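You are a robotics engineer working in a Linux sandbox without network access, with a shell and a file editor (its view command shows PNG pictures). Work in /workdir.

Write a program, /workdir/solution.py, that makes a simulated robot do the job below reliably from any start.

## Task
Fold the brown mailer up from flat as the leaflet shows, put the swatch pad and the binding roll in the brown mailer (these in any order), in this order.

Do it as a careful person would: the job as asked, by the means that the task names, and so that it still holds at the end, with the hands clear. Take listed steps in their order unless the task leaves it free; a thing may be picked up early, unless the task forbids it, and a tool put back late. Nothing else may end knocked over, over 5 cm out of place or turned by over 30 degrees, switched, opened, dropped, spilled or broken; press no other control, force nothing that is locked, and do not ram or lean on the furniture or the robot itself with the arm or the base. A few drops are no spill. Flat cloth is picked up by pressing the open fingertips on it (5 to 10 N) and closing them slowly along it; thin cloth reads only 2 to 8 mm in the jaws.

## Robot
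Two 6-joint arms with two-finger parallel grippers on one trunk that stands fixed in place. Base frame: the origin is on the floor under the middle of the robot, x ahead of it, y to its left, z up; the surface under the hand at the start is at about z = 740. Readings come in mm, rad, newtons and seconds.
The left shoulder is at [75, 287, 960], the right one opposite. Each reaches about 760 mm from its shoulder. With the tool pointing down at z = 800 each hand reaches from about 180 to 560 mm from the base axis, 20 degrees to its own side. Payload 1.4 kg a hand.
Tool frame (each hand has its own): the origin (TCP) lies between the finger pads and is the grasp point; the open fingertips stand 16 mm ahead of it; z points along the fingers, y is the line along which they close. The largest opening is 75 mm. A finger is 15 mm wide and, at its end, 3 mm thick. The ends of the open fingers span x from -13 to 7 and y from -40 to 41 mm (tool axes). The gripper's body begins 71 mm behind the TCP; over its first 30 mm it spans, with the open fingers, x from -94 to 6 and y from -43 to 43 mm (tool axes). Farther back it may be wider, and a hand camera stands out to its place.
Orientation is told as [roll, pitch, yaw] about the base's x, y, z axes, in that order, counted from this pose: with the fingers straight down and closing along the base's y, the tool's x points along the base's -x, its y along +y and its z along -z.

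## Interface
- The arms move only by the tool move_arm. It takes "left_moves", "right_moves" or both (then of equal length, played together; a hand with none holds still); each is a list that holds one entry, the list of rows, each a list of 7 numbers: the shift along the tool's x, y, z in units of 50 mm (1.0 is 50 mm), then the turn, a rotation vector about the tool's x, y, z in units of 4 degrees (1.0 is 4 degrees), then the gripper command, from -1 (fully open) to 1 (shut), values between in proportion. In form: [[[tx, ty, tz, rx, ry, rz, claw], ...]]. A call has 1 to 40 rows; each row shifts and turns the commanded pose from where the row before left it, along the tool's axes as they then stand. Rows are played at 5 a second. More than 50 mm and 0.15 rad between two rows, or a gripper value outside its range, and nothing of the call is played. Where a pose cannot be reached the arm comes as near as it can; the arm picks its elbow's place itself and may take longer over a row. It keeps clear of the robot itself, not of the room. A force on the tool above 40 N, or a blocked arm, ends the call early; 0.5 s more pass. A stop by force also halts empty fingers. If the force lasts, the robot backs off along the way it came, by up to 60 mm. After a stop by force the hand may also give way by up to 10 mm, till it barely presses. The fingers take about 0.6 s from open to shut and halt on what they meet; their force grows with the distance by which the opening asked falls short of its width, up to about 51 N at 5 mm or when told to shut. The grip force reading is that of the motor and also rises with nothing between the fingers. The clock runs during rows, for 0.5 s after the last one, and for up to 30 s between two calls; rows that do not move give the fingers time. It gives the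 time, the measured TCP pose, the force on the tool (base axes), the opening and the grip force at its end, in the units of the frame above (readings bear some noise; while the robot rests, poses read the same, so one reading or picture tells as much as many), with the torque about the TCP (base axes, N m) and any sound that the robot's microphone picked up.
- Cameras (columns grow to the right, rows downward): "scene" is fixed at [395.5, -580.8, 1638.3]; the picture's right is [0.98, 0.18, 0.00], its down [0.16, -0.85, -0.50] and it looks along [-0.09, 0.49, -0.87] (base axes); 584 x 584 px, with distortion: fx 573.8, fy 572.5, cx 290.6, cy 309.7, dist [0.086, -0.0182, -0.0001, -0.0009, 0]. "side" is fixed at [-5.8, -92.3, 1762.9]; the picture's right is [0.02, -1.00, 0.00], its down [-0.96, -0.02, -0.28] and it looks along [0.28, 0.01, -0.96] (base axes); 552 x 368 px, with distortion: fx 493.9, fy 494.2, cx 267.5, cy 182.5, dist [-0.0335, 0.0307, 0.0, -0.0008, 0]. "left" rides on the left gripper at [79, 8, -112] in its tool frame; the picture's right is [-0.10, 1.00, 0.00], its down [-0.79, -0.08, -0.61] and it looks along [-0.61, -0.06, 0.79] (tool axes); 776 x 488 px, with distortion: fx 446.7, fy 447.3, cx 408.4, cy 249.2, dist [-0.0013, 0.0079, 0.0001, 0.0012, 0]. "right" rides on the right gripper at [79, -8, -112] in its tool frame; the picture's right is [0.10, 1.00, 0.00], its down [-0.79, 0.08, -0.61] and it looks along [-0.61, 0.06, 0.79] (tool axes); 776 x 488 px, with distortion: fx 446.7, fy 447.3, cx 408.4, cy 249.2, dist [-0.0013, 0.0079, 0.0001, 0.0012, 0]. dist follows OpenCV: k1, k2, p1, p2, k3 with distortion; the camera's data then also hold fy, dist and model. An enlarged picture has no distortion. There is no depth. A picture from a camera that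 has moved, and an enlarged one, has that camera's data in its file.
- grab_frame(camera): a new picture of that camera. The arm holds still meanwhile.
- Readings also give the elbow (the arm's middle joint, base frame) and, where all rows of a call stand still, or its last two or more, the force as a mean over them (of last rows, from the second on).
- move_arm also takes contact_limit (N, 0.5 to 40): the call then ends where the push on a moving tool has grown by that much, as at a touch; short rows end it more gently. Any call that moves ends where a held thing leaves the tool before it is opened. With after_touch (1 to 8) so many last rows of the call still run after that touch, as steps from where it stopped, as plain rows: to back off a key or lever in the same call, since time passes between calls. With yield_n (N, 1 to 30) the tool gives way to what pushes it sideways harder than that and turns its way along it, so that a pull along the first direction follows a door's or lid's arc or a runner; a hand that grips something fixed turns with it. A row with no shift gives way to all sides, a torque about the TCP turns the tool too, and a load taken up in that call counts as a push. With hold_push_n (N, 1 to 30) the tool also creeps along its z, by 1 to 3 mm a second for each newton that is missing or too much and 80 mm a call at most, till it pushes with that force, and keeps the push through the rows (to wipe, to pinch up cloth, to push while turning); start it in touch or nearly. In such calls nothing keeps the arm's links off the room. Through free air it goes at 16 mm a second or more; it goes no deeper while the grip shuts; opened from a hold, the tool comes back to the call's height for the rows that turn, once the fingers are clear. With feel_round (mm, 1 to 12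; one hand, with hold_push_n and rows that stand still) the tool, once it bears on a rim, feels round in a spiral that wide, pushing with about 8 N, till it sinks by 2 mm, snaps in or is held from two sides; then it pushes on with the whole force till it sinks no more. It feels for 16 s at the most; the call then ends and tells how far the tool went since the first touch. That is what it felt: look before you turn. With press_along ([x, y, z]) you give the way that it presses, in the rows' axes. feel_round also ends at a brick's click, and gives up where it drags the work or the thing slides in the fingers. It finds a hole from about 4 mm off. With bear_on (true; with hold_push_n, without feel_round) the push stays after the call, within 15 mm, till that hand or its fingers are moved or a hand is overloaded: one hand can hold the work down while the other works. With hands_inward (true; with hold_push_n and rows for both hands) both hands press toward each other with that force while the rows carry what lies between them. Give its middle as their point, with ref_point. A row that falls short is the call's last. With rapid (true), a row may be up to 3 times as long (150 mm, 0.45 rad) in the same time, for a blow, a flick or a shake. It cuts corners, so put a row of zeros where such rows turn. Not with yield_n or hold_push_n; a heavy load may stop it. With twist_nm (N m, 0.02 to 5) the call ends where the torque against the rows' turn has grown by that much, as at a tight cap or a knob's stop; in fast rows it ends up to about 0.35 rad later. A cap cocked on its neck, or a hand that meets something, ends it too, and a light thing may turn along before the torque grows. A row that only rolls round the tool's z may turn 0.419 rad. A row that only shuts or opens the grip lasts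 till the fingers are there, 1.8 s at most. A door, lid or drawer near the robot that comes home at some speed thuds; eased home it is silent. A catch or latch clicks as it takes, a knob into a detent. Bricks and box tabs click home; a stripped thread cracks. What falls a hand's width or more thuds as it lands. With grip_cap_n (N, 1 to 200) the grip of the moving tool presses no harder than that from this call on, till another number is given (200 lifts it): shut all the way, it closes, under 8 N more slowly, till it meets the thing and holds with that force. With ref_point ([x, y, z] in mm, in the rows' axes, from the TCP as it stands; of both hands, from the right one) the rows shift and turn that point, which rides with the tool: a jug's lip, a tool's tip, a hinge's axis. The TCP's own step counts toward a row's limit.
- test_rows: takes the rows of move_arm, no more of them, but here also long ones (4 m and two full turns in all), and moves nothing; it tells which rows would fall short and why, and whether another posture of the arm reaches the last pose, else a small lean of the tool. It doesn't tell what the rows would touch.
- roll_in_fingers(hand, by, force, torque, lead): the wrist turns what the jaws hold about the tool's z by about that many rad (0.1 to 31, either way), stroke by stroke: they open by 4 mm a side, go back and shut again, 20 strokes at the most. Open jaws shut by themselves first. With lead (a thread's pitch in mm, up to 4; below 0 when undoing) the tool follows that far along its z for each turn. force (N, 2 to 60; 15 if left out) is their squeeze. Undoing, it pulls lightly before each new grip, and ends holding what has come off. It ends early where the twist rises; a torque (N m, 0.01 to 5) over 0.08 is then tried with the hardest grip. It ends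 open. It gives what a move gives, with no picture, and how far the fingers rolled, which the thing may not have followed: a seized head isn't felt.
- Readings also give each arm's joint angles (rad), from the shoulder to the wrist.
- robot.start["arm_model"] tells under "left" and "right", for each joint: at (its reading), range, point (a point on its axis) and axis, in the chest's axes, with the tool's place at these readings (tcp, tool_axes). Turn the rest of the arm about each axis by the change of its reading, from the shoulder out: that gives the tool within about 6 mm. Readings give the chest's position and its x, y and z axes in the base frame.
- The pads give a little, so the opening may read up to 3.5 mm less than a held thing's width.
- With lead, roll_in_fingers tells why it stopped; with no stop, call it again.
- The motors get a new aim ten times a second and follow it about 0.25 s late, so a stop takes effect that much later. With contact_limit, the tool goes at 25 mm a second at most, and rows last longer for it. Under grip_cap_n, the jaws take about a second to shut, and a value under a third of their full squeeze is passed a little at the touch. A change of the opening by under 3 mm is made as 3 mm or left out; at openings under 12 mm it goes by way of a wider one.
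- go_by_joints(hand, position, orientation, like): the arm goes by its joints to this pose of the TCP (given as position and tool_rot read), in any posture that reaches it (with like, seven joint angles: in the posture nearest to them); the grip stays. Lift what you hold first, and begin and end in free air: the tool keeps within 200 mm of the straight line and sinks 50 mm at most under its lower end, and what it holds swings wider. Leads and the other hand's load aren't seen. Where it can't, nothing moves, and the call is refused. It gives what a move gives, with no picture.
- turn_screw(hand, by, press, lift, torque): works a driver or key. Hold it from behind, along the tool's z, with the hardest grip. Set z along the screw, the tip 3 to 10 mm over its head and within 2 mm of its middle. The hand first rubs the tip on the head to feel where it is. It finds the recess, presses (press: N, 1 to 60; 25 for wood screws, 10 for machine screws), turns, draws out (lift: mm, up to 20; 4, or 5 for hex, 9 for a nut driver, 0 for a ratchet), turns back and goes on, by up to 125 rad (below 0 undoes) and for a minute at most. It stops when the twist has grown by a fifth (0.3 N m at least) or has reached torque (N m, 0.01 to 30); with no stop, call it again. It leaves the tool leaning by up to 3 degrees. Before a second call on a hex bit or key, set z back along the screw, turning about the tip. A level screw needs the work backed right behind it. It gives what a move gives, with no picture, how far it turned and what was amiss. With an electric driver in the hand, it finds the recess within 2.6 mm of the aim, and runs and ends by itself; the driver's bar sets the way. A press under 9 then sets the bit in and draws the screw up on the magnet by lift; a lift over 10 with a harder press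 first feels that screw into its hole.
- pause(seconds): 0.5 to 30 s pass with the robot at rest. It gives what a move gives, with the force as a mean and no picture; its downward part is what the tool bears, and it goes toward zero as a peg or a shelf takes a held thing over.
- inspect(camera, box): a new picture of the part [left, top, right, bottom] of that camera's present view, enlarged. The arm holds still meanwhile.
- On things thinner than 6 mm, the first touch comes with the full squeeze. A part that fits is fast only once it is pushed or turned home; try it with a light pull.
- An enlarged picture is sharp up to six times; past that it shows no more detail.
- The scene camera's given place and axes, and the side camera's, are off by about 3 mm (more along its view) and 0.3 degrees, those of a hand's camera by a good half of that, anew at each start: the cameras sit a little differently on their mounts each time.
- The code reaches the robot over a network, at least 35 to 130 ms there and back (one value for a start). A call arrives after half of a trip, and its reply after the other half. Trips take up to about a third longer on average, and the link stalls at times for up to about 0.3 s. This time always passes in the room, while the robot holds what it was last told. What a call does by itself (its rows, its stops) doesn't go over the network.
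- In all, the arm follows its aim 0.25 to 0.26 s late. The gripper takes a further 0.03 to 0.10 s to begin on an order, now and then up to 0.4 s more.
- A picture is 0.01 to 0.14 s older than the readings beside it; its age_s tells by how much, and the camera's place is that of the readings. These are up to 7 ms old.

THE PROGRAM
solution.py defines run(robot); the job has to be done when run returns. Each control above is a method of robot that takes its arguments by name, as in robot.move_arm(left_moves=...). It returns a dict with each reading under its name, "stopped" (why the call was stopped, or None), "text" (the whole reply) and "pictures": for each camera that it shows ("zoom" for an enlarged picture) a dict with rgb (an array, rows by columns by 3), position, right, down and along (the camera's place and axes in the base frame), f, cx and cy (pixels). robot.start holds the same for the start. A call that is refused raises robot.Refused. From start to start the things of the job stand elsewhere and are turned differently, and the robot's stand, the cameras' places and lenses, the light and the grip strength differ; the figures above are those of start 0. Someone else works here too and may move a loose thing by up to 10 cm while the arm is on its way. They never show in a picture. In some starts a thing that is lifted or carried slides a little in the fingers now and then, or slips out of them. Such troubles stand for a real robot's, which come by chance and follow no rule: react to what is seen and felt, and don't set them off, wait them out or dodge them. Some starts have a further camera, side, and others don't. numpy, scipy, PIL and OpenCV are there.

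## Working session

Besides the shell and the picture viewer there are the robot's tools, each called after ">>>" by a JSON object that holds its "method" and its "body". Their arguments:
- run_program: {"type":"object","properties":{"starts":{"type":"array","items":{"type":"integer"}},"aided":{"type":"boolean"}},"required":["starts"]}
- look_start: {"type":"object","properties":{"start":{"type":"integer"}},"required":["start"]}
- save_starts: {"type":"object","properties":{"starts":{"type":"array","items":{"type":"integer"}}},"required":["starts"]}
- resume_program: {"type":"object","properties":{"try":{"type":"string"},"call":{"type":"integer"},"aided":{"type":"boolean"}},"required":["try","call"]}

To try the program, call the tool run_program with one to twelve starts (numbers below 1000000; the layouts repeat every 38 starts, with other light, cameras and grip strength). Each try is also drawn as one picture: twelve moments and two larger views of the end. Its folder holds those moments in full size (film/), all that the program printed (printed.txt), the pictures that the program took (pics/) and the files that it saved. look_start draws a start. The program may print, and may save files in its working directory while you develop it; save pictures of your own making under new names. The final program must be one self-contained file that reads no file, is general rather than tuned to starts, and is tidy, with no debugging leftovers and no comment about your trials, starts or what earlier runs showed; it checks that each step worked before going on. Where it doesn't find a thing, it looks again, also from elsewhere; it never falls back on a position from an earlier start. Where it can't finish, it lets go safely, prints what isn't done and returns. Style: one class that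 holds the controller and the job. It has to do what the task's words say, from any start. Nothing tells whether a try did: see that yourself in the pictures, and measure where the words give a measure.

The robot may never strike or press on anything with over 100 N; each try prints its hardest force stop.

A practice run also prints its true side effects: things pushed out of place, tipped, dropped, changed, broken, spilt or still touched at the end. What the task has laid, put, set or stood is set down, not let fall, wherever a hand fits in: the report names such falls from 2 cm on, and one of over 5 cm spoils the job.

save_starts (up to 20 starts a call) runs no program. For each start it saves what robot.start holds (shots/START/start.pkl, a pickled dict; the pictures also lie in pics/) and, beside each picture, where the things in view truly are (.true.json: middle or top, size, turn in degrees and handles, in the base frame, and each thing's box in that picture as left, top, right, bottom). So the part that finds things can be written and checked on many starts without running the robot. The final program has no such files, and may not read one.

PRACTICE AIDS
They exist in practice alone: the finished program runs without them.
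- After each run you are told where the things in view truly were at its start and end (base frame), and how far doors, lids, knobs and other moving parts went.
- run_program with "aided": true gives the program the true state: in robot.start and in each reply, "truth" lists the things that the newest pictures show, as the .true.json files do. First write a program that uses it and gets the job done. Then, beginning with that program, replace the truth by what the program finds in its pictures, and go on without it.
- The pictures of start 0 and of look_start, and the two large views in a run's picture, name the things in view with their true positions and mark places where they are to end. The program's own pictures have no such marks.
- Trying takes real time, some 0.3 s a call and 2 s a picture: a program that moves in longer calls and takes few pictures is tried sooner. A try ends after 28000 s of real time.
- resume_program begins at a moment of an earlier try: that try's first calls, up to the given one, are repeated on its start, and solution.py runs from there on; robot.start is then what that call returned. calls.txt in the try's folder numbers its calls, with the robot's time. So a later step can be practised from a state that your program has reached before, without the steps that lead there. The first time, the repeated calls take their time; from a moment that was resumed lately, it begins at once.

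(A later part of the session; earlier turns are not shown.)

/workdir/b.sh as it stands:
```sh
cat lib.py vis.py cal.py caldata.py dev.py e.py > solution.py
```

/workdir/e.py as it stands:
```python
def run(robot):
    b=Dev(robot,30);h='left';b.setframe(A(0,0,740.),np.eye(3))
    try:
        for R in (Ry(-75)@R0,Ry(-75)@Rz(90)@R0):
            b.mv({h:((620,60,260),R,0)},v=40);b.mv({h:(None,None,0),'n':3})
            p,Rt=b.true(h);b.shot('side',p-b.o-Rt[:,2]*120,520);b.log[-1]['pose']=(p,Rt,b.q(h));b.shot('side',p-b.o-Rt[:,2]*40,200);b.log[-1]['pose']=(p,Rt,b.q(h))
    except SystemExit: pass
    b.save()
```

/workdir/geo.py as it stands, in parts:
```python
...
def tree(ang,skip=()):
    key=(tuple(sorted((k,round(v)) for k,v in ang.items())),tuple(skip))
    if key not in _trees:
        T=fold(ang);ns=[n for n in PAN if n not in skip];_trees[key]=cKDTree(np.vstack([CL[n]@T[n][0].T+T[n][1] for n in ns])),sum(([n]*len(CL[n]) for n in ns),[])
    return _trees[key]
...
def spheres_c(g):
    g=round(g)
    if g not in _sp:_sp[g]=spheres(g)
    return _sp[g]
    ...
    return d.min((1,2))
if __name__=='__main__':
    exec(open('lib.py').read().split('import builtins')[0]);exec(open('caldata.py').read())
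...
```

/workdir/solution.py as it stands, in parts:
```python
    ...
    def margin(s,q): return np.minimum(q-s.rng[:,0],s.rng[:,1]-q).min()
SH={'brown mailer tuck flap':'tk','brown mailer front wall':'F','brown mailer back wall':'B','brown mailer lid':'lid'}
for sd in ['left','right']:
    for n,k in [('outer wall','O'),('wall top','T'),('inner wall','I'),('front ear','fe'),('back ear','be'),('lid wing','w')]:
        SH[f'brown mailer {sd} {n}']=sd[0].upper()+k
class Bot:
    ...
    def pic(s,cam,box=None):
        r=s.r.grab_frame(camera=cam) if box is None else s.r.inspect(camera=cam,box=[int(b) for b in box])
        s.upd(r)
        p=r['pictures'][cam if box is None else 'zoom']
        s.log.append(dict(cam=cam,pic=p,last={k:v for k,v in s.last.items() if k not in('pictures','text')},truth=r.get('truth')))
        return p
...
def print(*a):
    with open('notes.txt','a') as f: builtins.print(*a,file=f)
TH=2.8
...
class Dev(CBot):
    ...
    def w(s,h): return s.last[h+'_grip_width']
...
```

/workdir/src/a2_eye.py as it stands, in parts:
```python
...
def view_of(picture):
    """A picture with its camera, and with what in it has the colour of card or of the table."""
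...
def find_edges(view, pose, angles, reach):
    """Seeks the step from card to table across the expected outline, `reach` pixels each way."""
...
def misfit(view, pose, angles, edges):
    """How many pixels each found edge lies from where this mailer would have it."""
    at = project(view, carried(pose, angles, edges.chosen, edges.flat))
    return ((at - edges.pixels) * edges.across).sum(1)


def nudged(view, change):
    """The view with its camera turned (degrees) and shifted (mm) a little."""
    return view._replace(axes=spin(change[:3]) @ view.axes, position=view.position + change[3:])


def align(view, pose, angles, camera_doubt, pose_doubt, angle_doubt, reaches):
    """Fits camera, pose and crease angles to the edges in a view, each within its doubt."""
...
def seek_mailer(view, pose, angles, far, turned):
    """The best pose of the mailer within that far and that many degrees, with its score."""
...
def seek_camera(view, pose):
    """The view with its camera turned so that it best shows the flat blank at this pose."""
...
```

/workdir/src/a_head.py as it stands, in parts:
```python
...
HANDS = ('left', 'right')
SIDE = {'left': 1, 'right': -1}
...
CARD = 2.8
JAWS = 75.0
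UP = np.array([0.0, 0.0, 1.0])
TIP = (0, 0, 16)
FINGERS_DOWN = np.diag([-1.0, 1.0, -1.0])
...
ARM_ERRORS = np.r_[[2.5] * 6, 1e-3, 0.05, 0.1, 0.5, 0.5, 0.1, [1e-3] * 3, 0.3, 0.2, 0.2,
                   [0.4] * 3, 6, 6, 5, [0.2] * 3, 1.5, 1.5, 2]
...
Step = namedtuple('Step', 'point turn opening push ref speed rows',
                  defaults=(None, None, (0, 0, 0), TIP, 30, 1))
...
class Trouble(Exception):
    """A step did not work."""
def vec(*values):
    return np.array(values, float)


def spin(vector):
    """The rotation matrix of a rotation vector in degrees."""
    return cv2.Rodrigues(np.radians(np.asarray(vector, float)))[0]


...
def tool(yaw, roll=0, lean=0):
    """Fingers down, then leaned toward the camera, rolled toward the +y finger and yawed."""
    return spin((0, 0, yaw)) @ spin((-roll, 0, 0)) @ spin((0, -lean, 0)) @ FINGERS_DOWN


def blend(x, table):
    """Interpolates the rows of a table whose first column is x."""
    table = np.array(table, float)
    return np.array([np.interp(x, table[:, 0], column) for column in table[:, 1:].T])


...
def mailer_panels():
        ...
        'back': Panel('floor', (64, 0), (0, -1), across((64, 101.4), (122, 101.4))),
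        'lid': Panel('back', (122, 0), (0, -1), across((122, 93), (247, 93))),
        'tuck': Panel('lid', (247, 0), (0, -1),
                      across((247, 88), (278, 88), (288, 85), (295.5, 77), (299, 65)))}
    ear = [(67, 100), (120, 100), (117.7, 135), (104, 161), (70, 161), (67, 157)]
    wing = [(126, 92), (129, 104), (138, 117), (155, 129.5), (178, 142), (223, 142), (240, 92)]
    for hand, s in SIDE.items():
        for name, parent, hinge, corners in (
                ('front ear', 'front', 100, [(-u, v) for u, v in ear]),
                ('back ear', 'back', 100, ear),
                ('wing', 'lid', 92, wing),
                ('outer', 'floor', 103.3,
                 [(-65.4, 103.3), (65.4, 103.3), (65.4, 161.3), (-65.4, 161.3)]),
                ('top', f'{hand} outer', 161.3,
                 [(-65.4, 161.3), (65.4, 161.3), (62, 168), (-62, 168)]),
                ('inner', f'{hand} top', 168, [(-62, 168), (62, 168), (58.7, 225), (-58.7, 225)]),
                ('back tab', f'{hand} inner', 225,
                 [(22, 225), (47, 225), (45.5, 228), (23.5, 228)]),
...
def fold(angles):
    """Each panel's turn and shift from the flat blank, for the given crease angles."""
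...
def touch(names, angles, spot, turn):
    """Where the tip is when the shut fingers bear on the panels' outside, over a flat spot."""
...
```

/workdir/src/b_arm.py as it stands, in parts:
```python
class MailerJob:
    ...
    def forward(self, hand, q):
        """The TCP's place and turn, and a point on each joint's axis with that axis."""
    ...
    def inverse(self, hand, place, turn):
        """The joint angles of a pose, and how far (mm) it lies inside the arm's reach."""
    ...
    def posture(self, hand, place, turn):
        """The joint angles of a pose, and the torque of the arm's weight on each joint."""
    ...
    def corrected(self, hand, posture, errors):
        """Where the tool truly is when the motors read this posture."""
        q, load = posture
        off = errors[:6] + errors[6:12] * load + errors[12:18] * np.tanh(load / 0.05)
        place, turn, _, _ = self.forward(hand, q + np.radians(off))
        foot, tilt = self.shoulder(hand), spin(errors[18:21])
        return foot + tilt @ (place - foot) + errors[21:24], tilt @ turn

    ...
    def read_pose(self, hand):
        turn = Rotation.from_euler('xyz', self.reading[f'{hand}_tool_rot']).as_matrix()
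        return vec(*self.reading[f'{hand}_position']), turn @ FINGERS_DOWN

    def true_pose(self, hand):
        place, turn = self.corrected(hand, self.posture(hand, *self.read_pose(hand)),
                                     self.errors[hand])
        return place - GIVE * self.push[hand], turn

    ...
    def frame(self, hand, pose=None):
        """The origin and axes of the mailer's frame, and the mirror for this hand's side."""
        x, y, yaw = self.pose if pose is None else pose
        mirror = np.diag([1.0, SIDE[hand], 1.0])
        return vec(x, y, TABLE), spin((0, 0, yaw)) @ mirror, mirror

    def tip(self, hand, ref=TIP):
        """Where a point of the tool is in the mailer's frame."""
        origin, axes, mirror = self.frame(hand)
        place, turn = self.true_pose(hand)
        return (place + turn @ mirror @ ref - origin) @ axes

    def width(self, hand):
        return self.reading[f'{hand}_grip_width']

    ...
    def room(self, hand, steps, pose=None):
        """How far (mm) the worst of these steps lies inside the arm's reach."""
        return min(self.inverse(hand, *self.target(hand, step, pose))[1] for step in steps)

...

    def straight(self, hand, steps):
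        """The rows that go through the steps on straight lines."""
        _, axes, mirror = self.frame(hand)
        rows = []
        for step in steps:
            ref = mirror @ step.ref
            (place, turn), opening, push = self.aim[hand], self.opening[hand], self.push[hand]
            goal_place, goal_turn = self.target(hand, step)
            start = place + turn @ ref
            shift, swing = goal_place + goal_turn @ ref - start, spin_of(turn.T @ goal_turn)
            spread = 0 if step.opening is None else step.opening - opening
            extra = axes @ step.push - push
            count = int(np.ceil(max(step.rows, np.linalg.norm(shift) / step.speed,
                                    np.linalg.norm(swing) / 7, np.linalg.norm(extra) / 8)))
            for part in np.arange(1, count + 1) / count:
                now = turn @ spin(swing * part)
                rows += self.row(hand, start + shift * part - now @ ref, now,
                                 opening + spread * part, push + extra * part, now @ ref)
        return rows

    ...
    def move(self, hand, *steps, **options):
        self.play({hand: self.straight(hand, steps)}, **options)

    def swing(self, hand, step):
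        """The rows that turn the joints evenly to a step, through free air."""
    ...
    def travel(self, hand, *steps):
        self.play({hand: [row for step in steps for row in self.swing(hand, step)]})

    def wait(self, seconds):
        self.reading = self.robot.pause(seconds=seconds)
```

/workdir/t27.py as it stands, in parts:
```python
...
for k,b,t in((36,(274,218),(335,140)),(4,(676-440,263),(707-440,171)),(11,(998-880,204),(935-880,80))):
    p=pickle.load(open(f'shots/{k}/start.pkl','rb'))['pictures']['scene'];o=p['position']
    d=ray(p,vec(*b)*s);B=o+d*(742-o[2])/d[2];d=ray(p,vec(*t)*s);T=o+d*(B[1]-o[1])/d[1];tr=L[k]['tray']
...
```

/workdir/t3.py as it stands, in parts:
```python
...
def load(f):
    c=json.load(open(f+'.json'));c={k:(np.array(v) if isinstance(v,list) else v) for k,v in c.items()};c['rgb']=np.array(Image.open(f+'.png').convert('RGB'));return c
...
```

```bash
cd /workdir/src; cat > c_see.py <<'E'
    # ---- Seeing

    def shoot(self, hand):
        """A picture of the hand's camera, with the arm's posture and the camera's mount."""
        self.reading = self.robot.grab_frame(camera=hand)
        view = view_of(self.reading['pictures'][hand])
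        place, turn = self.read_pose(hand)
        mount = view._replace(position=(view.position - place) @ turn, axes=view.axes @ turn)
        return self.posture(hand, place, turn), mount

    def sight(self, hand, shot, errors=None):
        """The view of a shot, from where the camera truly was."""
        errors = self.errors[hand] if errors is None else errors
        place, turn = self.corrected(hand, shot[0], errors)
        mount = nudged(shot[1], errors[24:])
        return mount._replace(position=place + turn @ mount.position, axes=mount.axes @ turn.T)

    def within_reach(self, hand, step):
        """The step, drawn toward the hand's own side as far as its reach asks."""
        for back in range(0, 300, 20):
            nearer = step._replace(point=vec(*step.point) + (0, back, 0))
            if self.room(hand, [nearer]) > 25:
                return nearer
        return None

    def find_blank(self):
        """The blank's rough pose: from the fixed cameras if they show it, else from the hands."""
        def best_of(pictures):
            return max((seek_mailer(view_of(picture), vec(360, 100, 0), {}, 230, 60)
                        for picture in pictures), key=lambda found: found[1])

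        pose, score = best_of(picture for name, picture in self.robot.start['pictures'].items()
                              if name not in HANDS)
        for v in (260, 120):
            if score > 0.25:
                break
            self.pose = vec(360, 0, 0)
            self.play({hand: self.swing(hand, Step((-60, v, 230), tool(-35))) for hand in HANDS})
            pose, score = best_of(self.robot.grab_frame(camera=name)['pictures'][name]
                                  for name in ('scene', *HANDS))
        if score < 0.15:
            raise Trouble('the flat mailer is not to be seen')
        return pose

    def survey(self):
        """Views the blank from many postures, to learn its pose and both arms' errors."""
        blank = self.find_blank()
        self.pose = vec(max(blank[0], 380), blank[1], np.clip(blank[2], 5, 15))
        shots = []
        for point, turn in (((-30, 150, 190), (0, 0, -10)), ((0, 110, 110), (0, -15, 20)),
                            ((-10, 150, 100), (0, 30, 10)), ((40, 130, 120), (40, 45, -10)),
                            ((0, 140, 170), (35, 0, -10)), ((10, 110, 130), (-10, 20, 25)),
                            ((-10, 140, 150), (-45, 0, 0)), ((-40, 130, 100), (-75, -15, 25)),
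                            ((0, 130, 120), (-95, -45, 5)), ((40, 150, 110), (-90, 20, -5)),
                            ((20, 170, 190), (-85, 0, -15))):
            steps = {hand: self.within_reach(hand, Step(point, tool(*turn))) for hand in HANDS}
            steps = {hand: step for hand, step in steps.items() if step}
            if steps:
                self.play({hand: self.swing(hand, step) for hand, step in steps.items()})
                shots += [(hand, self.shoot(hand)) for hand in steps]
        fits = [align(seek_camera(self.sight(hand, shot), blank), blank, {}, (3, 15), (0, 0), {},
                      (20, 12, 6, 3)) for hand, shot in shots]
        blank = self.calibrate(blank, shots, [fit.edges for fit in fits])
        edges = [find_edges(self.sight(hand, shot), blank, {}, 5) for hand, shot in shots]
        self.pose = self.calibrate(blank, shots, edges)
        return [self.sight(hand, shot) for hand, shot in shots]

    def calibrate(self, blank, shots, edges):
        """Fits both arms' errors and the blank's pose to the edges found in the shots."""
        used = [(hand, shot, found) for (hand, shot), found in zip(shots, edges)
                if len(found.chosen) > 50]
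        if min(sum(hand == each for each, _, _ in used) for hand in HANDS) < 5:
            raise Trouble('the hands do not see enough of the blank')
        doubt = np.r_[20, 20, 3, ARM_ERRORS, ARM_ERRORS]

        def unpack(x):
            return blank + (x * doubt)[:3], dict(zip(HANDS, np.split((x * doubt)[3:], 2)))

        def misses(x):
            pose, errors = unpack(x)
            return 0.3 * np.concatenate([x] + [
                misfit(self.sight(hand, shot, errors[hand]), pose, {}, found)
                for hand, shot, found in used])

        start = np.r_[0, 0, 0, self.errors['left'], self.errors['right']] / doubt
        result = least_squares(misses, start, loss='soft_l1', f_scale=0.3, max_nfev=15)
        if np.median(abs(result.fun[len(doubt):])) > 0.3 * 2.5:
            raise Trouble('the pictures of the blank do not agree')
        pose, self.errors = unpack(result.x)
        for hand in HANDS:
            self.aim[hand] = self.true_pose(hand)
        return pose

    def look(self, hand, *creases):
        shot = self.shoot(hand)

E
cat > d_job.py <<'E'
    # ---- Holding the mailer down

    def hold(self, hand, spot, turn):
        """Pins the mailer's floor to the table with the shut fingers."""
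        point, turn = vec(*spot, CARD + 2), tool(*turn)
        self.travel(hand, Step(point - 125 * turn[:, 2], turn, 0))
        self.look(hand)
        self.move(hand, Step(point - 25 * turn[:, 2]), Step(point + 6 * UP),
                  Step(point, speed=3), Step(point, push=-24 * UP, rows=4))
        self.pinned = point, turn

    def unhold(self, hand):
        point, turn = self.pinned
        self.move(hand, Step(point, rows=4), Step(point + 8 * UP, speed=5),
                  Step(point - 125 * turn[:, 2]))

    def park(self, hand):
        self.travel(hand, self.within_reach(hand, Step((-60, 230, 170), tool(-30, 0, 10))))

    # ---- Front and back wall

    def crease_wall(self, hand, wall):
        """Breaks a wall's crease: one finger stands on the blank, the other lifts the rim."""
        s, v, span = (1, 112, 69) if wall == 'back' else (-1, 65, 69)
        anchor = vec(s * (49 if wall == 'back' else 51.5), v, CARD)

        def step(height, roll, opening, gap, push=(0, 0, 0), **more):
            return Step(anchor + height * UP, tool(-90, -s * roll), opening, push,
                        (0, -s * gap / 2, 16), **more)

        self.travel(hand, step(90, -2, JAWS, JAWS))
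        self.look(hand)
        self.move(hand, step(10, -2, JAWS, JAWS), step(0, -2, JAWS, JAWS, speed=4),
                  step(0, -2, JAWS, JAWS, -26 * UP))
        self.note('down')
        self.move(hand, step(0, -2, span - 18, span, -26 * UP), grip_cap_n=14)
        self.note('shut')
        for roll in (10, 20, 30):
            self.move(hand, step(0, roll, span - 18, span, (-4 * s, 0, -26), rows=3))
            self.note(f'roll{roll}')
        self.wait(5)
        self.note('held')
        gap = min(self.width(hand) + 8, JAWS)
        self.move(hand, step(0, 30, gap, gap, -6 * UP, rows=2), step(0, 0, JAWS, JAWS, -3 * UP),
                  step(90, 0, JAWS, JAWS))
        self.angles[wall] = 14
        self.look(hand, wall)

    def overfold(self, hand, wall, spot, turn, goal):
        """Presses a wall over to the goal and keeps it there till its crease has set."""
        s = 1 if wall == 'back' else -1
        point = touch([wall], {wall: goal}, spot, turn)
        normal = fold({wall: goal})[wall][0][:, 2]
        force = 14.0
        for _ in range(7):
            self.move(hand, Step(point, turn, push=force * normal, speed=4, rows=3))
            self.wait(1.5)
            short = (point - self.tip(hand)) @ normal
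            self.note(f'over f{force:.0f} short{short:.1f}')
            force = np.clip(force + 2 * short, 5, 30)

    def raise_back_wall(self):
        hand = 'left'
        sweep = [(14, 40, 54, 3), (70, 18, 51, 13)]
        under, press, press_turn = vec(176, 122), vec(110, 60), vec(-65, 0, 17)
        panels = ['back', 'lid', 'left wing']

        def on_wing(angle, push=2):
            turn = tool(*blend(angle, sweep))
            point = touch(panels, {'back': angle}, under, turn)
            normal = fold({'back': angle})['back'][0][:, 2]
            return Step(np.maximum(point, (-99, 0, 4)), turn, 0, push * normal, speed=12)

        def to_wall(part):
            turn = tool(*blend(part, [(0, *sweep[1][1:]), (1, *press_turn)]))
            return Step(touch(panels, {'back': 130}, under + (press - under) * part, turn), turn,
                        push=3 * fold({'back': 130})['back'][0][:, 2], speed=12)

        self.hold('right', (-30, 55), (-100, -50, 8))
        turn = tool(*sweep[0][1:])
        self.travel(hand, Step((165, 190, 90), turn, 0))
        self.look(hand, 'back')
        self.move(hand, Step((178, 165, 12)), Step((181, 152, 4), speed=8), Step((181, 122, 4), speed=8))
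        self.note('under')
        for angles in ((25, 30), (40, 50), (60, 70), (80, 90), (100, 110), (120, 130)):
            self.move(hand, *map(on_wing, angles))
            self.note(f'sweep{angles[-1]}')
        for part in (.25, .5, .75, 1):
            self.move(hand, to_wall(part))
            self.note(f'slide{part}')
        self.overfold(hand, 'back', press, tool(*press_turn), 150)
        self.move(hand, *map(to_wall, (1, .75, .5, .25)), *(on_wing(angle, 0) for angle in range(130, 70, -10)))
        self.note('back')
        self.move(hand, Step((130, 185, 110)))
        self.angles.update({'back': 88, 'left back ear': -25, 'right back ear': -25})
        self.travel(hand, Step((0, 210, 150), tool(-30, 10, 15)))
        self.look(hand, 'back')
        self.unhold('right')

    def raise_front_wall(self):
        hand, turn, spot = 'right', tool(-90, -20, 31), (-110, 67)

        def on_wall(angle, push=3):
            point = touch(['front'], {'front': angle}, spot, turn)
            return Step(np.maximum(point, (-999, 0, 5)), turn, 0,
                        push * fold({'front': angle})['front'][0][:, 2], speed=10)

        self.travel(hand, Step((-135, 110, 110), turn, 0))
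        self.hold('left', (29, 16), (-8, 10, 43))
        self.look(hand, 'front')
        self.move(hand, Step((-135, 67, 30)), Step((-132, 67, 5), speed=8))
        self.note('behind')
        for angles in ((30, 40), (50, 60, 70), (80, 90, 100), (110, 120, 130)):
            self.move(hand, *map(on_wall, angles))
            self.note(f'push{angles[-1]}')
        self.overfold(hand, 'front', spot, turn, 150)
        self.move(hand, *(on_wall(angle, 0) for angle in range(140, 60, -10)), Step((-95, 90, 100)))
        self.angles.update({'front': 88, 'left front ear': -25, 'right front ear': -25})
        self.look(hand, 'front')

    # ---- Ears

    def fold_ear(self, hand, wall):
        ear, s = f'left {wall} ear', 1 if wall == 'back' else -1
        # Ear angle, the tool's yaw, roll and lean, the finger's distance from the ear's crease.
        table = ([(-44, 77, 47, -19, 52), (0, 41, 43, 9, 52), (30, 16, 40, 28, 45), (60, 19, 39, 31, 38),
                  (156, 28, 36, 39, 38)] if wall == 'back' else
                 [(-55, -79, -14, 17, 42), (156, -88, 2, 43, 38)])

        def on_ear(angle, push=2):
            *turn, radius = blend(angle, table)
            turn, angles = tool(*turn), {wall: self.angles[wall], ear: angle}
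            return Step(touch([ear], angles, (s * 102, 100 + radius), turn), turn, 0,
                        push * fold(angles)[ear][0][:, 2], speed=14)

        start = on_ear(-44, 0)
        self.travel(hand, start._replace(point=start.point + (0, 55, 50)))
        self.look(hand)
        self.move(hand, start._replace(point=start.point + (0, 25, 5)), start)
        self.note('behind')
        for angles in ((-30, -15, 0), (15, 30, 45, 60), (75, 90, 105, 120), (135, 148, 158)):
            self.move(hand, *map(on_ear, angles))
            self.note(f'ear{angles[-1]}')
        self.wait(12)
        self.note('held')
        end = on_ear(72, 0)
        self.move(hand, *(on_ear(angle, 0) for angle in (145, 130, 115, 100, 85)), end,
                  Step(end.point + (-10, 35, 70)))
        self.angles[f'{hand} {wall} ear'] = 91
        self.look(hand, f'{hand} {wall} ear')

    # ---- Side walls

    def roll_side(self, hand):
        for lean in range(14, 52, 3):
            u = -15 + (lean - 14) / 2
            if self.room(hand, [Step((u, 92, 66), tool(0, 0, lean)), Step((u, 92, 10), tool(0, 0, lean)),
                                Step((u, 66, 66), tool(0, 0, lean))]) > 15:
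                break
        low = 5.5 * np.sin(np.radians(lean))

        def step(v, z, roll, opening, finger=0, push=(0, 0), **more):
            return Step((u, v, z + low), tool(0, roll, lean), opening, (0, *push),
                        (0, finger * opening / 2, 16), **more)

        def on_inner(outer, top, inner, along, roll, push=2):
            turn, angles = tool(0, roll, lean), {'left outer': outer, 'left top': top, 'left inner': inner}
            point = touch(['left inner', 'left top'], angles, (u, 168 + along), turn)
            return Step(np.maximum(point, (-99, 0, 2.5 + low)), turn, 0, push * fold(angles)['left inner'][0][:, 2], speed=9)

        self.travel(hand, step(225, 90, 20, JAWS, 1))
        self.look(hand)
        self.move(hand, step(231, 10, 20, JAWS, 1), step(231, .8, 20, JAWS, 1, (0, -3), speed=3),
                  step(225, .8, 20, JAWS, 1, (-6, -1), speed=2))
        self.note(f'lean{lean} rim')
        for angle in (10, 25, 35, 45):
            c, s = np.cos(np.radians(angle)), np.sin(np.radians(angle))
            self.move(hand, step(164 + 60 * c, 1 + 60 * s, 20, JAWS, 1, (-6 * c - 2 * s, 2 * c - 6 * s), speed=6))
            self.note(f'lift{angle}')
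        self.wait(2)
        self.move(hand, step(228, 35, 20, JAWS, 1, speed=8), step(240, 40, 50, 0, 0, rows=6))
        self.angles[f'{hand} inner'] = 12
        self.look(hand, f'{hand} inner')
        self.move(hand, step(232, 2.5, 50, 0, speed=10))
        for v in (215, 200, 185):
            self.move(hand, step(v, 2.5, 50, 0, 0, (-3, 0), speed=6))
            self.note(f'wedge{v}')
        for state in ((15, 3, 24, 16, 50), (30, 4, 24, 18, 48), (50, 4, 24, 20, 44), (70, 4, 24, 22, 40), (90, 5, 26, 25, 32),
                      (92, 25, 32, 28, 24), (92, 50, 36, 30, 12), (92, 54, 38, 30, 0)):
            self.move(hand, on_inner(*state))
            self.note(f'{state}')
        self.move(hand, step(64, 64, 0, 0, -1), step(64, 64, 0, 60, -1, rows=8))
        self.note('open')
        for v, z, opening in ((62, 54, 58), (62, 42, 54), (68, 32, 46), (78, 22, 34), (88, 13, 23)):
            self.move(hand, step(v, z, 0, opening, -1, speed=6))
            self.note(f'{v},{z}')
        self.move(hand, step(99, 11, 0, 0, rows=3), grip_cap_n=200)
        self.note('pinch')
        self.move(hand, step(100, 4, 0, 0, 0, (0, -8), rows=4))
        self.note('slide')
        self.move(hand, step(100, 8, 0, 30, rows=2), step(100, 78, 0, 30), step(100, 70, 0, 3, rows=3))
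        self.note('above')
        for force in (5, 12, 20):
            self.move(hand, step(99.5, 60, 0, 3, 0, (0, -force), speed=4, rows=2))
            self.note(f'press{force}')
        self.move(hand, step(99.5, 62, 0, 3), step(130, 130, 10, 3))
        self.angles.update({f'{hand} {part}': 90 for part in ('outer', 'top', 'inner')})
        self.look(hand)

    def stages(self):
        def walls1():
            self.park('right')
            self.crease_wall('left', 'back')
            self.crease_wall('left', 'front')
            self.park('left')

        def ears_r():
            self.travel('right', Step((-40, 200, 130), tool(-20, 20, 15)))
            self.fold_ear('right', 'back')
            self.fold_ear('right', 'front')

        def ears_l():
            self.park('right')
            self.unhold('left')
            self.park('left')
            self.hold('right', (17, 45), (-4, 21, 37))
            self.fold_ear('left', 'back')
            self.fold_ear('left', 'front')

        def side_r():
            self.park('left')
            self.unhold('right')
            self.park('right')
            self.hold('left', (1, 25), (2, 16, 29))
            self.roll_side('right')

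        return [self.survey, walls1, self.raise_back_wall, self.raise_front_wall, ears_r, ears_l,
                lambda: self.roll_side('left'), side_r]

    def note(self, text):
        pass


E
cat > harness.py <<'E'
import pickle, glob, builtins, time, traceback, os
np.set_printoptions(precision=1,suppress=True,linewidth=200)
def print(*a):
    with open('notes.txt','a') as f: builtins.print(*a,file=f)
TN={'tuck flap':'tuck','front wall':'front','back wall':'back','lid':'lid'}
for _s in HANDS:
    for _n,_k in [('outer wall','outer'),('wall top','top'),('inner wall','inner'),('front ear','front ear'),('back ear','back ear'),('lid wing','wing')]: TN[f'{_s} {_n}']=f'{_s} {_k}'
MID={'floor':(0,0),'back':(92.9,0),'front':(-92.9,0),'lid':(184.3,0)}
for _s,_k in SIDE.items(): MID.update({_s+' back ear':(91.8,128.4*_k),_s+' front ear':(-91.8,128.4*_k),_s+' inner':(0,196.4*_k),_s+' outer':(0,132.4*_k),_s+' top':(0,164.8*_k),_s+' wing':(186.1,113.4*_k)})
def short(n): return n if ' ' not in n else n[0].upper()+''.join(w[0] for w in n.split()[1:])
def truth_of(truth):
    C={};an={}
    for t in truth or []:
        if t['name'].startswith('brown'):
            n=TN.get(t['name'][13:],'floor');C[n]=t['centre']
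            if 'now' in t: an[n]=t['now']
            if n=='floor': fl=t
    return C,an
class Spy:
    def __init__(s,robot): s.r=robot;s.start=robot.start;s.angles={};s.C={};s.T={};s.feed(robot.start)
    def feed(s,r):
        if r.get('truth'):
            s.C,an=truth_of(r['truth']);s.angles.update(an);s.T.update({t['name']:t for t in r['truth']})
        return r
    def pose(s):
        F=fold(s.angles);ks=[k for k in MID if k in s.C]
        if len(ks)<3: return None
        a=np.array([(F[k][0]@vec(*MID[k],1.4)+F[k][1])[:2] for k in ks]);b=np.array([s.C[k][:2] for k in ks]);a0,b0=a-a.mean(0),b-b.mean(0)
        y=np.degrees(np.arctan2((a0[:,0]*b0[:,1]-a0[:,1]*b0[:,0]).sum(),(a0*b0).sum()))
        return np.r_[b.mean(0)-spin((0,0,y))[:2,:2]@a.mean(0),y]
    def __getattr__(s,n):
        f=getattr(s.r,n);return (lambda **k:s.feed(f(**k))) if callable(f) else f
class Dev(MailerJob):
    gauge=None;use_truth=False
    def __init__(s,robot):
        super().__init__(Spy(robot));s.log=[];s.states={};s.hand='left';s.seen={}
    KEEP=('robot','reading','log','states','seen')
    def checkpoint(s,i):
        s.states[i]=dict({k:pickle.loads(pickle.dumps(v)) for k,v in s.__dict__.items() if k not in s.KEEP},_spy=(dict(s.robot.angles),dict(s.robot.T)),_clock=s.reading['clock'],_pos=[s.read_pose(h)[0] for h in HANDS])
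        pickle.dump(s.states,open('states.pkl','wb'));print(f'== stage {i} at {s.reading["clock"]:.1f}')
    def restore(s):
        for f in sorted(glob.glob('/workdir/runs/*/states.pkl'))[::-1]:
            S=pickle.load(open(f,'rb'))
            for i,d in sorted(S.items())[::-1]:
                if abs(d['_clock']-s.reading['clock'])<2.5 and sum(np.linalg.norm(p-s.read_pose(h)[0]) for p,h in zip(d['_pos'],HANDS))<3:
                    s.__dict__.update({k:v for k,v in d.items() if k[0]!='_'});s.robot.angles={**d['_spy'][0],**s.robot.angles};s.robot.T={**d['_spy'][1],**s.robot.T}
                    s.states={k:v for k,v in S.items() if k<i};print('resumed',f,i);return i
        raise SystemExit('no state')
    def shoot(s,hand):
        shot=super().shoot(hand);p=s.reading['pictures'][hand];v=s.sight(hand,shot)
        s.log.append(dict(cam=hand,pic=p,tag=f"{s.reading['clock']:.0f}",posture=shot[0],mount=shot[1][:2],view=v[:2],pose=s.pose.copy(),angles=dict(s.angles),tpose=s.tpose(),tangles=dict(s.robot.angles),T=dict(s.robot.T),clock=s.reading['clock'],reading={k:v for k,v in s.reading.items() if k not in('pictures','text','truth')}))
        return shot
    def tpose(s):
        t=s.robot.pose()
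        return t if t is None or s.gauge is None else t+s.gauge
    def play(s,rows,**k):
        s.hand=list(rows)[0];super().play(rows,**k)
    def survey(s):
        t=time.process_time();r=super().survey();tp=s.robot.pose()
        if tp is not None: s.gauge=s.pose-tp
        print('survey',s.pose,'gauge',s.gauge,'cpu',round(time.process_time()-t));return r
    def note(s,text):
        h=s.hand;_,ax,_=s.frame(h);an=s.robot.angles;tp=s.tpose()
        ch=' '.join(f'{short(k)}={v:.0f}' for k,v in an.items() if abs(v-s.seen.get(k,0))>=1.5);s.seen.update({k:v for k,v in an.items() if abs(v-s.seen.get(k,0))>=1.5})
        mv='' if tp is None or np.abs((tp-s.pose)/(1.5,1.5,.7)).max()<1 else f'M{tp-s.pose}'
        err=(s.true_pose(h)[0]+s.true_pose(h)[1]@TIP-s.aim[h][0]-s.aim[h][1]@TIP)@ax
        f=lambda a:','.join(f'{x:.0f}' for x in a)
        print(f"[{s.reading['clock']:.0f}] {text}: {h[0]}({f(s.tip(h))}) e({f(err)}) F({f(vec(*s.reading[h+'_wrist_force'])@ax)}) g{s.width(h):.0f}/{s.reading[h+'_finger_force']:.0f} {ch} {mv} {s.reading.get('heard','')}".replace('-0,','0,').replace('-0)','0)'))
    def look(s,hand,*creases,**k):
        if not s.use_truth: r=super().look(hand,*creases,**k);s.hand=hand;s.note('look');return r
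        s.shoot(hand);s.hand=hand;s.note(f'look{len(s.log)-1}');tp=s.tpose();s.log[-1]['creases']=creases
        if tp is not None: s.pose=tp
        for c in creases: s.angles[c]=s.robot.angles[c]
def run(robot):
    j=Dev(robot);first=j.restore() if robot.start['clock']>0 else 0
    try:
        setup(j)
        for i,st in enumerate(j.stages()):
            if first<=i<=LAST: j.checkpoint(i);st()
        j.checkpoint(min(LAST+1,i+1))
    except Exception: print(traceback.format_exc()[-700:])
    pickle.dump(j.log,open('log.pkl','wb'))
E
cat > exp.py <<'E'
LAST=2
def setup(j): j.use_truth=True
E
cd ..; echo 'cat src/a_head.py src/a2_eye.py src/b_arm.py src/c_see.py src/d_job.py src/harness.py src/exp.py > solution.py' > b.sh; sh b.sh; python3 -c "import solution"; grep -n "heard" runs/055*/printed.txt runs/055*/calls.txt | head -3; head -5 runs/055*/calls.txt | cut -c1-200
```

```text
1 4.6 s move_arm
2 5.9 s move_arm
3 7.2 s move_arm
4 8.9 s move_arm
5 10.1 s move_arm
```

```bash
cd /workdir; cat > dry.py <<'E'
import sys,pickle,inspect
src=''.join(open('src/'+f).read() for f in('a_head.py','a2_eye.py','b_arm.py','c_see.py','d_job.py'));exec(src)
import geo
np.set_printoptions(precision=0,suppress=True,linewidth=200)
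SHORT={'front':'F','back':'B','lid':'lid','tuck':'tk'}
for s in HANDS:
    for n,k in(('outer','O'),('top','T'),('inner','I'),('front ear','fe'),('back ear','be'),('wing','w')): SHORT[f'{s} {n}']=s[0].upper()+k
class Fake:
    def __init__(s,start):
        s.start=start;s.P={h:(vec(*start[h+'_position']),Rotation.from_euler('xyz',start[h+'_tool_rot']).as_matrix()@FINGERS_DOWN) for h in HANDS};s.g={h:75 for h in HANDS};s.t=0
    def rep(s):
        r={'stopped':None,'clock':s.t,'text':''}
        for h in HANDS: r.update({h+'_position':s.P[h][0],h+'_tool_rot':Rotation.from_matrix(s.P[h][1]@FINGERS_DOWN).as_euler('xyz'),h+'_grip_width':s.g[h],h+'_finger_force':10,h+'_wrist_force':(0,0,0)})
        return r
    def move_arm(s,**k):
        for h in HANDS:
            for r in k.get(h+'_moves',[[]])[0]:
                assert np.linalg.norm(r[:3])<=1 and np.linalg.norm(r[3:6])*4<=8.59
                p,R=s.P[h];s.P[h]=p+R@r[:3]*50,R@spin(vec(*r[3:6])*4);s.g[h]=(1-r[6])*37.5
        s.t+=.7+.2*max(len(v[0]) for n,v in k.items() if 'moves' in n);return s.rep()
    def pause(s,seconds): s.t+=seconds;return s.rep()
class Dry(MailerJob):
    def __init__(s,k,pose):
        super().__init__(Fake(pickle.load(open(f'shots/{k}/start.pkl','rb'))));s.pose=vec(*pose);s.rec=[];s.free=False
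    def true_pose(s,h): return s.aim[h] if h in s.aim else super().true_pose(h)
    def look(s,hand,*a,**k):
        s.rec[-1]['look']=hand
        return True
    def swing(s,h,st):
        s.free=True;r=super().swing(h,st);s.free=False;return r
    def row(s,h,*a):
        r=super().row(h,*a);fn=[f.function for f in inspect.stack(0) if f.function not in('row','swing','straight','move','travel','<listcomp>','<dictcomp>','<lambda>','<module>')][:2]
        s.rec.append(dict(h=h,P={x:s.aim[x] for x in HANDS},g=dict(s.opening),an=dict(s.angles),free=s.free,fn=fn[0]+'<'+fn[-1],pose=s.pose.copy()));return r
def spheres(j,h,P,g):
    q,m=j.inverse(h,*P);_,_,pts,ax=j.forward(h,q);S=geo.spheres_c(g);J4,el=pts[3],pts[2]
    return np.vstack([P[0]+S[:,:3]@P[1].T,pts[4]+25*ax[4],J4,(2*J4+el)/3,(J4+2*el)/3,el]),np.r_[S[:,3],geo.ARM_R],m
def check(j,tray=None,verbose=True,lim=dict(ik=12,slab=15,hands=15,card=12,board=20,tray=10,wall=20)):
    worst={}
    for r in j.rec:
        h=r['h'];C,rr,m=spheres(j,h,r['P'][h],r['g'][h]);o='left' if h=='right' else 'right';C2,r2,_=spheres(j,o,r['P'][o],r['g'][o])
        box=lambda lo,hi:(np.linalg.norm(np.maximum(np.maximum(vec(*lo)-C,C-vec(*hi)),0),axis=1)-rr).min()
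        v=dict(ik=m,slab=box((-200,-360,830),(130,360,890)),hands=(np.linalg.norm(C[:,None]-C2,axis=2)-rr[:,None]-r2).min())
        if r['free']:
            L=(C-(r['pose'][0],r['pose'][1],740))@spin((0,0,r['pose'][2]));t,_=geo.tree({SHORT[k]:a for k,a in r['an'].items()});v['card']=min((t.query(L)[0]-rr).min(),(L[:,2]-rr).min())
        if tray is not None:
            d=np.stack([((tray[0]+195+.5*(C[:,2]-740))-C[:,0])*.894,C[:,1]-tray[1]-340,C[:,2]-1010],1);v['board']=(np.where((d>0).any(1),np.linalg.norm(np.maximum(d,0),axis=1),d.max(1))-rr).min()
            v['tray']=box((tray[0]-140,tray[1]-135,740),(tray[0]+140,tray[1]+135,795));v['wall']=(tray[0]+411-C[:,0]-rr).min()
        for k,x in v.items():
            if x<lim[k]: key=(r['fn'],h[0],k);worst[key]=min(worst.get(key,99),x)
    return worst
if __name__=='__main__':
    for pose in eval(sys.argv[1]):
        j=Dry(30,pose)
        try:
            for h in HANDS: j.travel(h,j.within_reach(h,Step((20,170,190),tool(-85,0,-15))))
            j.rec=[]
            for st in j.stages()[1:]: st()
        except Trouble as e: print(e,j.rec[-1]['fn'])
        print(pose,round(j.robot.t),'; '.join(f'{a} {b} {c} {v:.0f}' for (a,b,c),v in check(j).items()))
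E
python3 dry.py "[(376,54,16),(378,150,10),(378,280,12),(410,260,18),(390,-20,8)]"
```

```text
Traceback (most recent call last):
  File "/workdir/dry.py", line 55, in <module>
    for h in HANDS: j.travel(h,j.within_reach(h,Step((20,170,190),tool(-85,0,-15))))
                    ~~~~~~~~^^^^^^^^^^^^^^^^^^^^^^^^^^^^^^^^^^^^^^^^^^^^^^^^^^^^^^^^
  File "<string>", line 533, in travel
  File "/workdir/dry.py", line 30, in swing
    s.free=True;r=super().swing(h,st);s.free=False;return r
                  ~~~~~~~~~~~~~^^^^^^
  File "<string>", line 530, in swing
  File "/workdir/dry.py", line 33, in row
    s.rec.append(dict(h=h,P={x:s.aim[x] for x in HANDS},g=dict(s.opening),an=dict(s.angles),free=s.free,fn=fn[0]+'<'+fn[-1],pose=s.pose.copy()));return r
                                                                                                           ~~^^^
IndexError: list index out of range
```

```bash
cd /workdir; sed -i "s/'<lambda>','<module>')\]\[:2\]/'<lambda>','<module>')][:2] or ['-']/" dry.py; python3 dry.py "[(376,54,16),(378,150,10),(378,280,12),(410,260,18),(390,-20,8)]"
```

```text
(376, 54, 16) 373 hold<raise_front_wall l slab 1; unhold<ears_l l slab 1; park<ears_l l slab 8; fold_ear<ears_l l slab -21; roll_side<roll_side l slab 4
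(378, 150, 10) 373 hold<raise_back_wall r slab 12; unhold<raise_back_wall r slab 12; hold<raise_front_wall l slab 5; unhold<ears_l l slab 5; fold_ear<ears_l l slab 2Traceback (most recent call last):
  File "/workdir/dry.py", line 55, in <module>
    for h in HANDS: j.travel(h,j.within_reach(h,Step((20,170,190),tool(-85,0,-15))))
                    ~~~~~~~~^^^^^^^^^^^^^^^^^^^^^^^^^^^^^^^^^^^^^^^^^^^^^^^^^^^^^^^^
  File "<string>", line 533, in travel
  File "/workdir/dry.py", line 30, in swing
    s.free=True;r=super().swing(h,st);s.free=False;return r
                  ~~~~~~~~~~~~~^^^^^^
  File "<string>", line 522, in swing
  File "<string>", line 461, in target
AttributeError: 'NoneType' object has no attribute 'turn'
```

```bash
cd /workdir; python3 - <<'E'
s=open('src/d_job.py').read()
s=s.replace("self.travel(hand, Step(point - 125 * turn[:, 2], turn, 0))","self.travel(hand, Step(point + (-30, 10, 85), turn, 0))")
s=s.replace("Step(point - 25 * turn[:, 2]), Step(point + 6 * UP),","Step(point + 6 * UP),")
s=s.replace("Step(point - 125 * turn[:, 2]))","Step(point + (-30, 10, 85)))")
s=s.replace("start.point + (0, 55, 50)","start.point + ((0, 55, 50) if s > 0 else (0, 10, 55))").replace("start.point + (0, 25, 5)), start)","start.point + ((0, 25, 5) if s > 0 else (0, 0, 25))), start)")
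open('src/d_job.py','w').write(s)
s=open('dry.py').read()
s=s.replace("Step((20,170,190),tool(-85,0,-15))","Step((20,170,190),tool(-75,0,10))")
open('dry.py','w').write(s)
E
python3 dry.py "[(376,54,16),(378,150,10),(378,280,12),(410,260,18),(390,-20,8)]"
```

```text
(376, 54, 16) 369 fold_ear<ears_l l slab -9; roll_side<roll_side l slab 4
(378, 150, 10) 369 hold<raise_front_wall l card 10; fold_ear<ears_l l slab 11Traceback (most recent call last):
  File "/workdir/dry.py", line 55, in <module>
    for h in HANDS: j.travel(h,j.within_reach(h,Step((20,170,190),tool(-75,0,10))))
                    ~~~~~~~~^^^^^^^^^^^^^^^^^^^^^^^^^^^^^^^^^^^^^^^^^^^^^^^^^^^^^^^
  File "<string>", line 533, in travel
  File "/workdir/dry.py", line 30, in swing
    s.free=True;r=super().swing(h,st);s.free=False;return r
                  ~~~~~~~~~~~~~^^^^^^
  File "<string>", line 522, in swing
  File "<string>", line 461, in target
AttributeError: 'NoneType' object has no attribute 'turn'
```

```bash
cd /workdir; python3 - <<'E'
s=open('src/c_see.py').read()
s=s.replace('''        for back in range(0, 300, 20):
            nearer = step._replace(point=vec(*step.point) + (0, back, 0))
            if self.room(hand, [nearer]) > 25:
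                return nearer
''','''        for back in range(0, 300, 20):
            for height in (step.point[2], min(step.point[2], 130)):
                nearer = step._replace(point=vec(step.point[0], step.point[1] + back, height))
                if self.room(hand, [nearer]) > 20:
                    return nearer
''').replace("drawn toward the hand's own side as far","drawn lower or toward the hand's own side as far")
open('src/c_see.py','w').write(s)
s=open('dry.py').read()
s=s.replace("worst[key]=min(worst.get(key,99),x)","worst[key]=min(worst.get(key,(99,'')),(x,str(((r['P'][h][0]+16*r['P'][h][1][:,2]-(r['pose'][0],r['pose'][1],740))@spin((0,0,r['pose'][2]))).round().astype(int).tolist()).replace(' ','')+'FM'[not r['free']]))")
s=s.replace("{v:.0f}' for (a,b,c),v in","{v[0]:.0f} {v[1]}' for (a,b,c),v in")
open('dry.py','w').write(s)
E
python3 dry.py "[(378,150,10),(378,280,12),(410,260,18),(390,-20,8)]"
```

```text
(378, 150, 10) 369 hold<raise_front_wall l card 10 [18,123,102]F; fold_ear<ears_l l slab 11 [-56,130,89]F
(378, 280, 12) 370 hold<raise_front_wall l card 9 [20,121,107]F; fold_ear<ears_l l ik 6 [-40,156,111]MTraceback (most recent call last):
  File "/workdir/dry.py", line 55, in <module>
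    for h in HANDS: j.travel(h,j.within_reach(h,Step((20,170,190),tool(-75,0,10))))
                    ~~~~~~~~^^^^^^^^^^^^^^^^^^^^^^^^^^^^^^^^^^^^^^^^^^^^^^^^^^^^^^^
  File "<string>", line 533, in travel
  File "/workdir/dry.py", line 30, in swing
    s.free=True;r=super().swing(h,st);s.free=False;return r
                  ~~~~~~~~~~~~~^^^^^^
  File "<string>", line 522, in swing
  File "<string>", line 461, in target
AttributeError: 'NoneType' object has no attribute 'turn'
```

```bash
cd /workdir; ls; ls src runs | head -100; wc -l src/*.py; cat src/b.sh 2>/dev/null || cat b.sh
```

```text
b.sh
cal.py
caldata.py
cho.py
dev.py
dry.py
e.py
fits.pkl
geo.py
layouts.pkl
lib.py
mk.sh
mont.py
n.sh
o1.txt
o2.txt
pics
runs
sh.py
shots
solution.py
src
start0
t1.py
t10.py
t11.py
t12.py
t13.py
t14.py
t15.py
t16.py
t17.py
t18.py
t19.py
t2.py
t20.py
t21.py
t22.py
t23.py
t24.py
t25.py
t26.py
t27.py
t3.py
t4.py
t5.py
t6.py
t7.py
t8.py
t9.py
top.py
v
vis.py
runs:
003_start10
004_start6
005_start6
006_start6
007_start30
007_start6
008_start30
009_start30
010_start30
011_start30
012_start30
013_start30
014_start30
015_start30
016_start30
017_start30
018_start30
019_start30
020_start30
021_start30
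022_start30
023_start30
024_start30
025_start30
026_start30
027_start30
028_start30
029_start30
030_start30
031_start30
032_start30
033_start30
034_start30
035_start30
036_start30
037_start30
038_start30
039_start30
040_start30
041_start30
042_start30
043_start30
044_start30
045_start30
046_start30
047_start30
048_start30
049_start30
050_start30
051_start30
052_start30
053_start30
054_start30
055_start30
056_start30
057_start30
058_start30

src:
a2_eye.py
a_head.py
b_arm.py
c_see.py
d_job.py
exp.py
harness.py
  191 src/a2_eye.py
  138 src/a_head.py
  208 src/b_arm.py
   97 src/c_see.py
  243 src/d_job.py
    2 src/exp.py
   82 src/harness.py
  961 total
cat src/a_head.py src/a2_eye.py src/b_arm.py src/c_see.py src/d_job.py src/harness.py src/exp.py > solution.py
```

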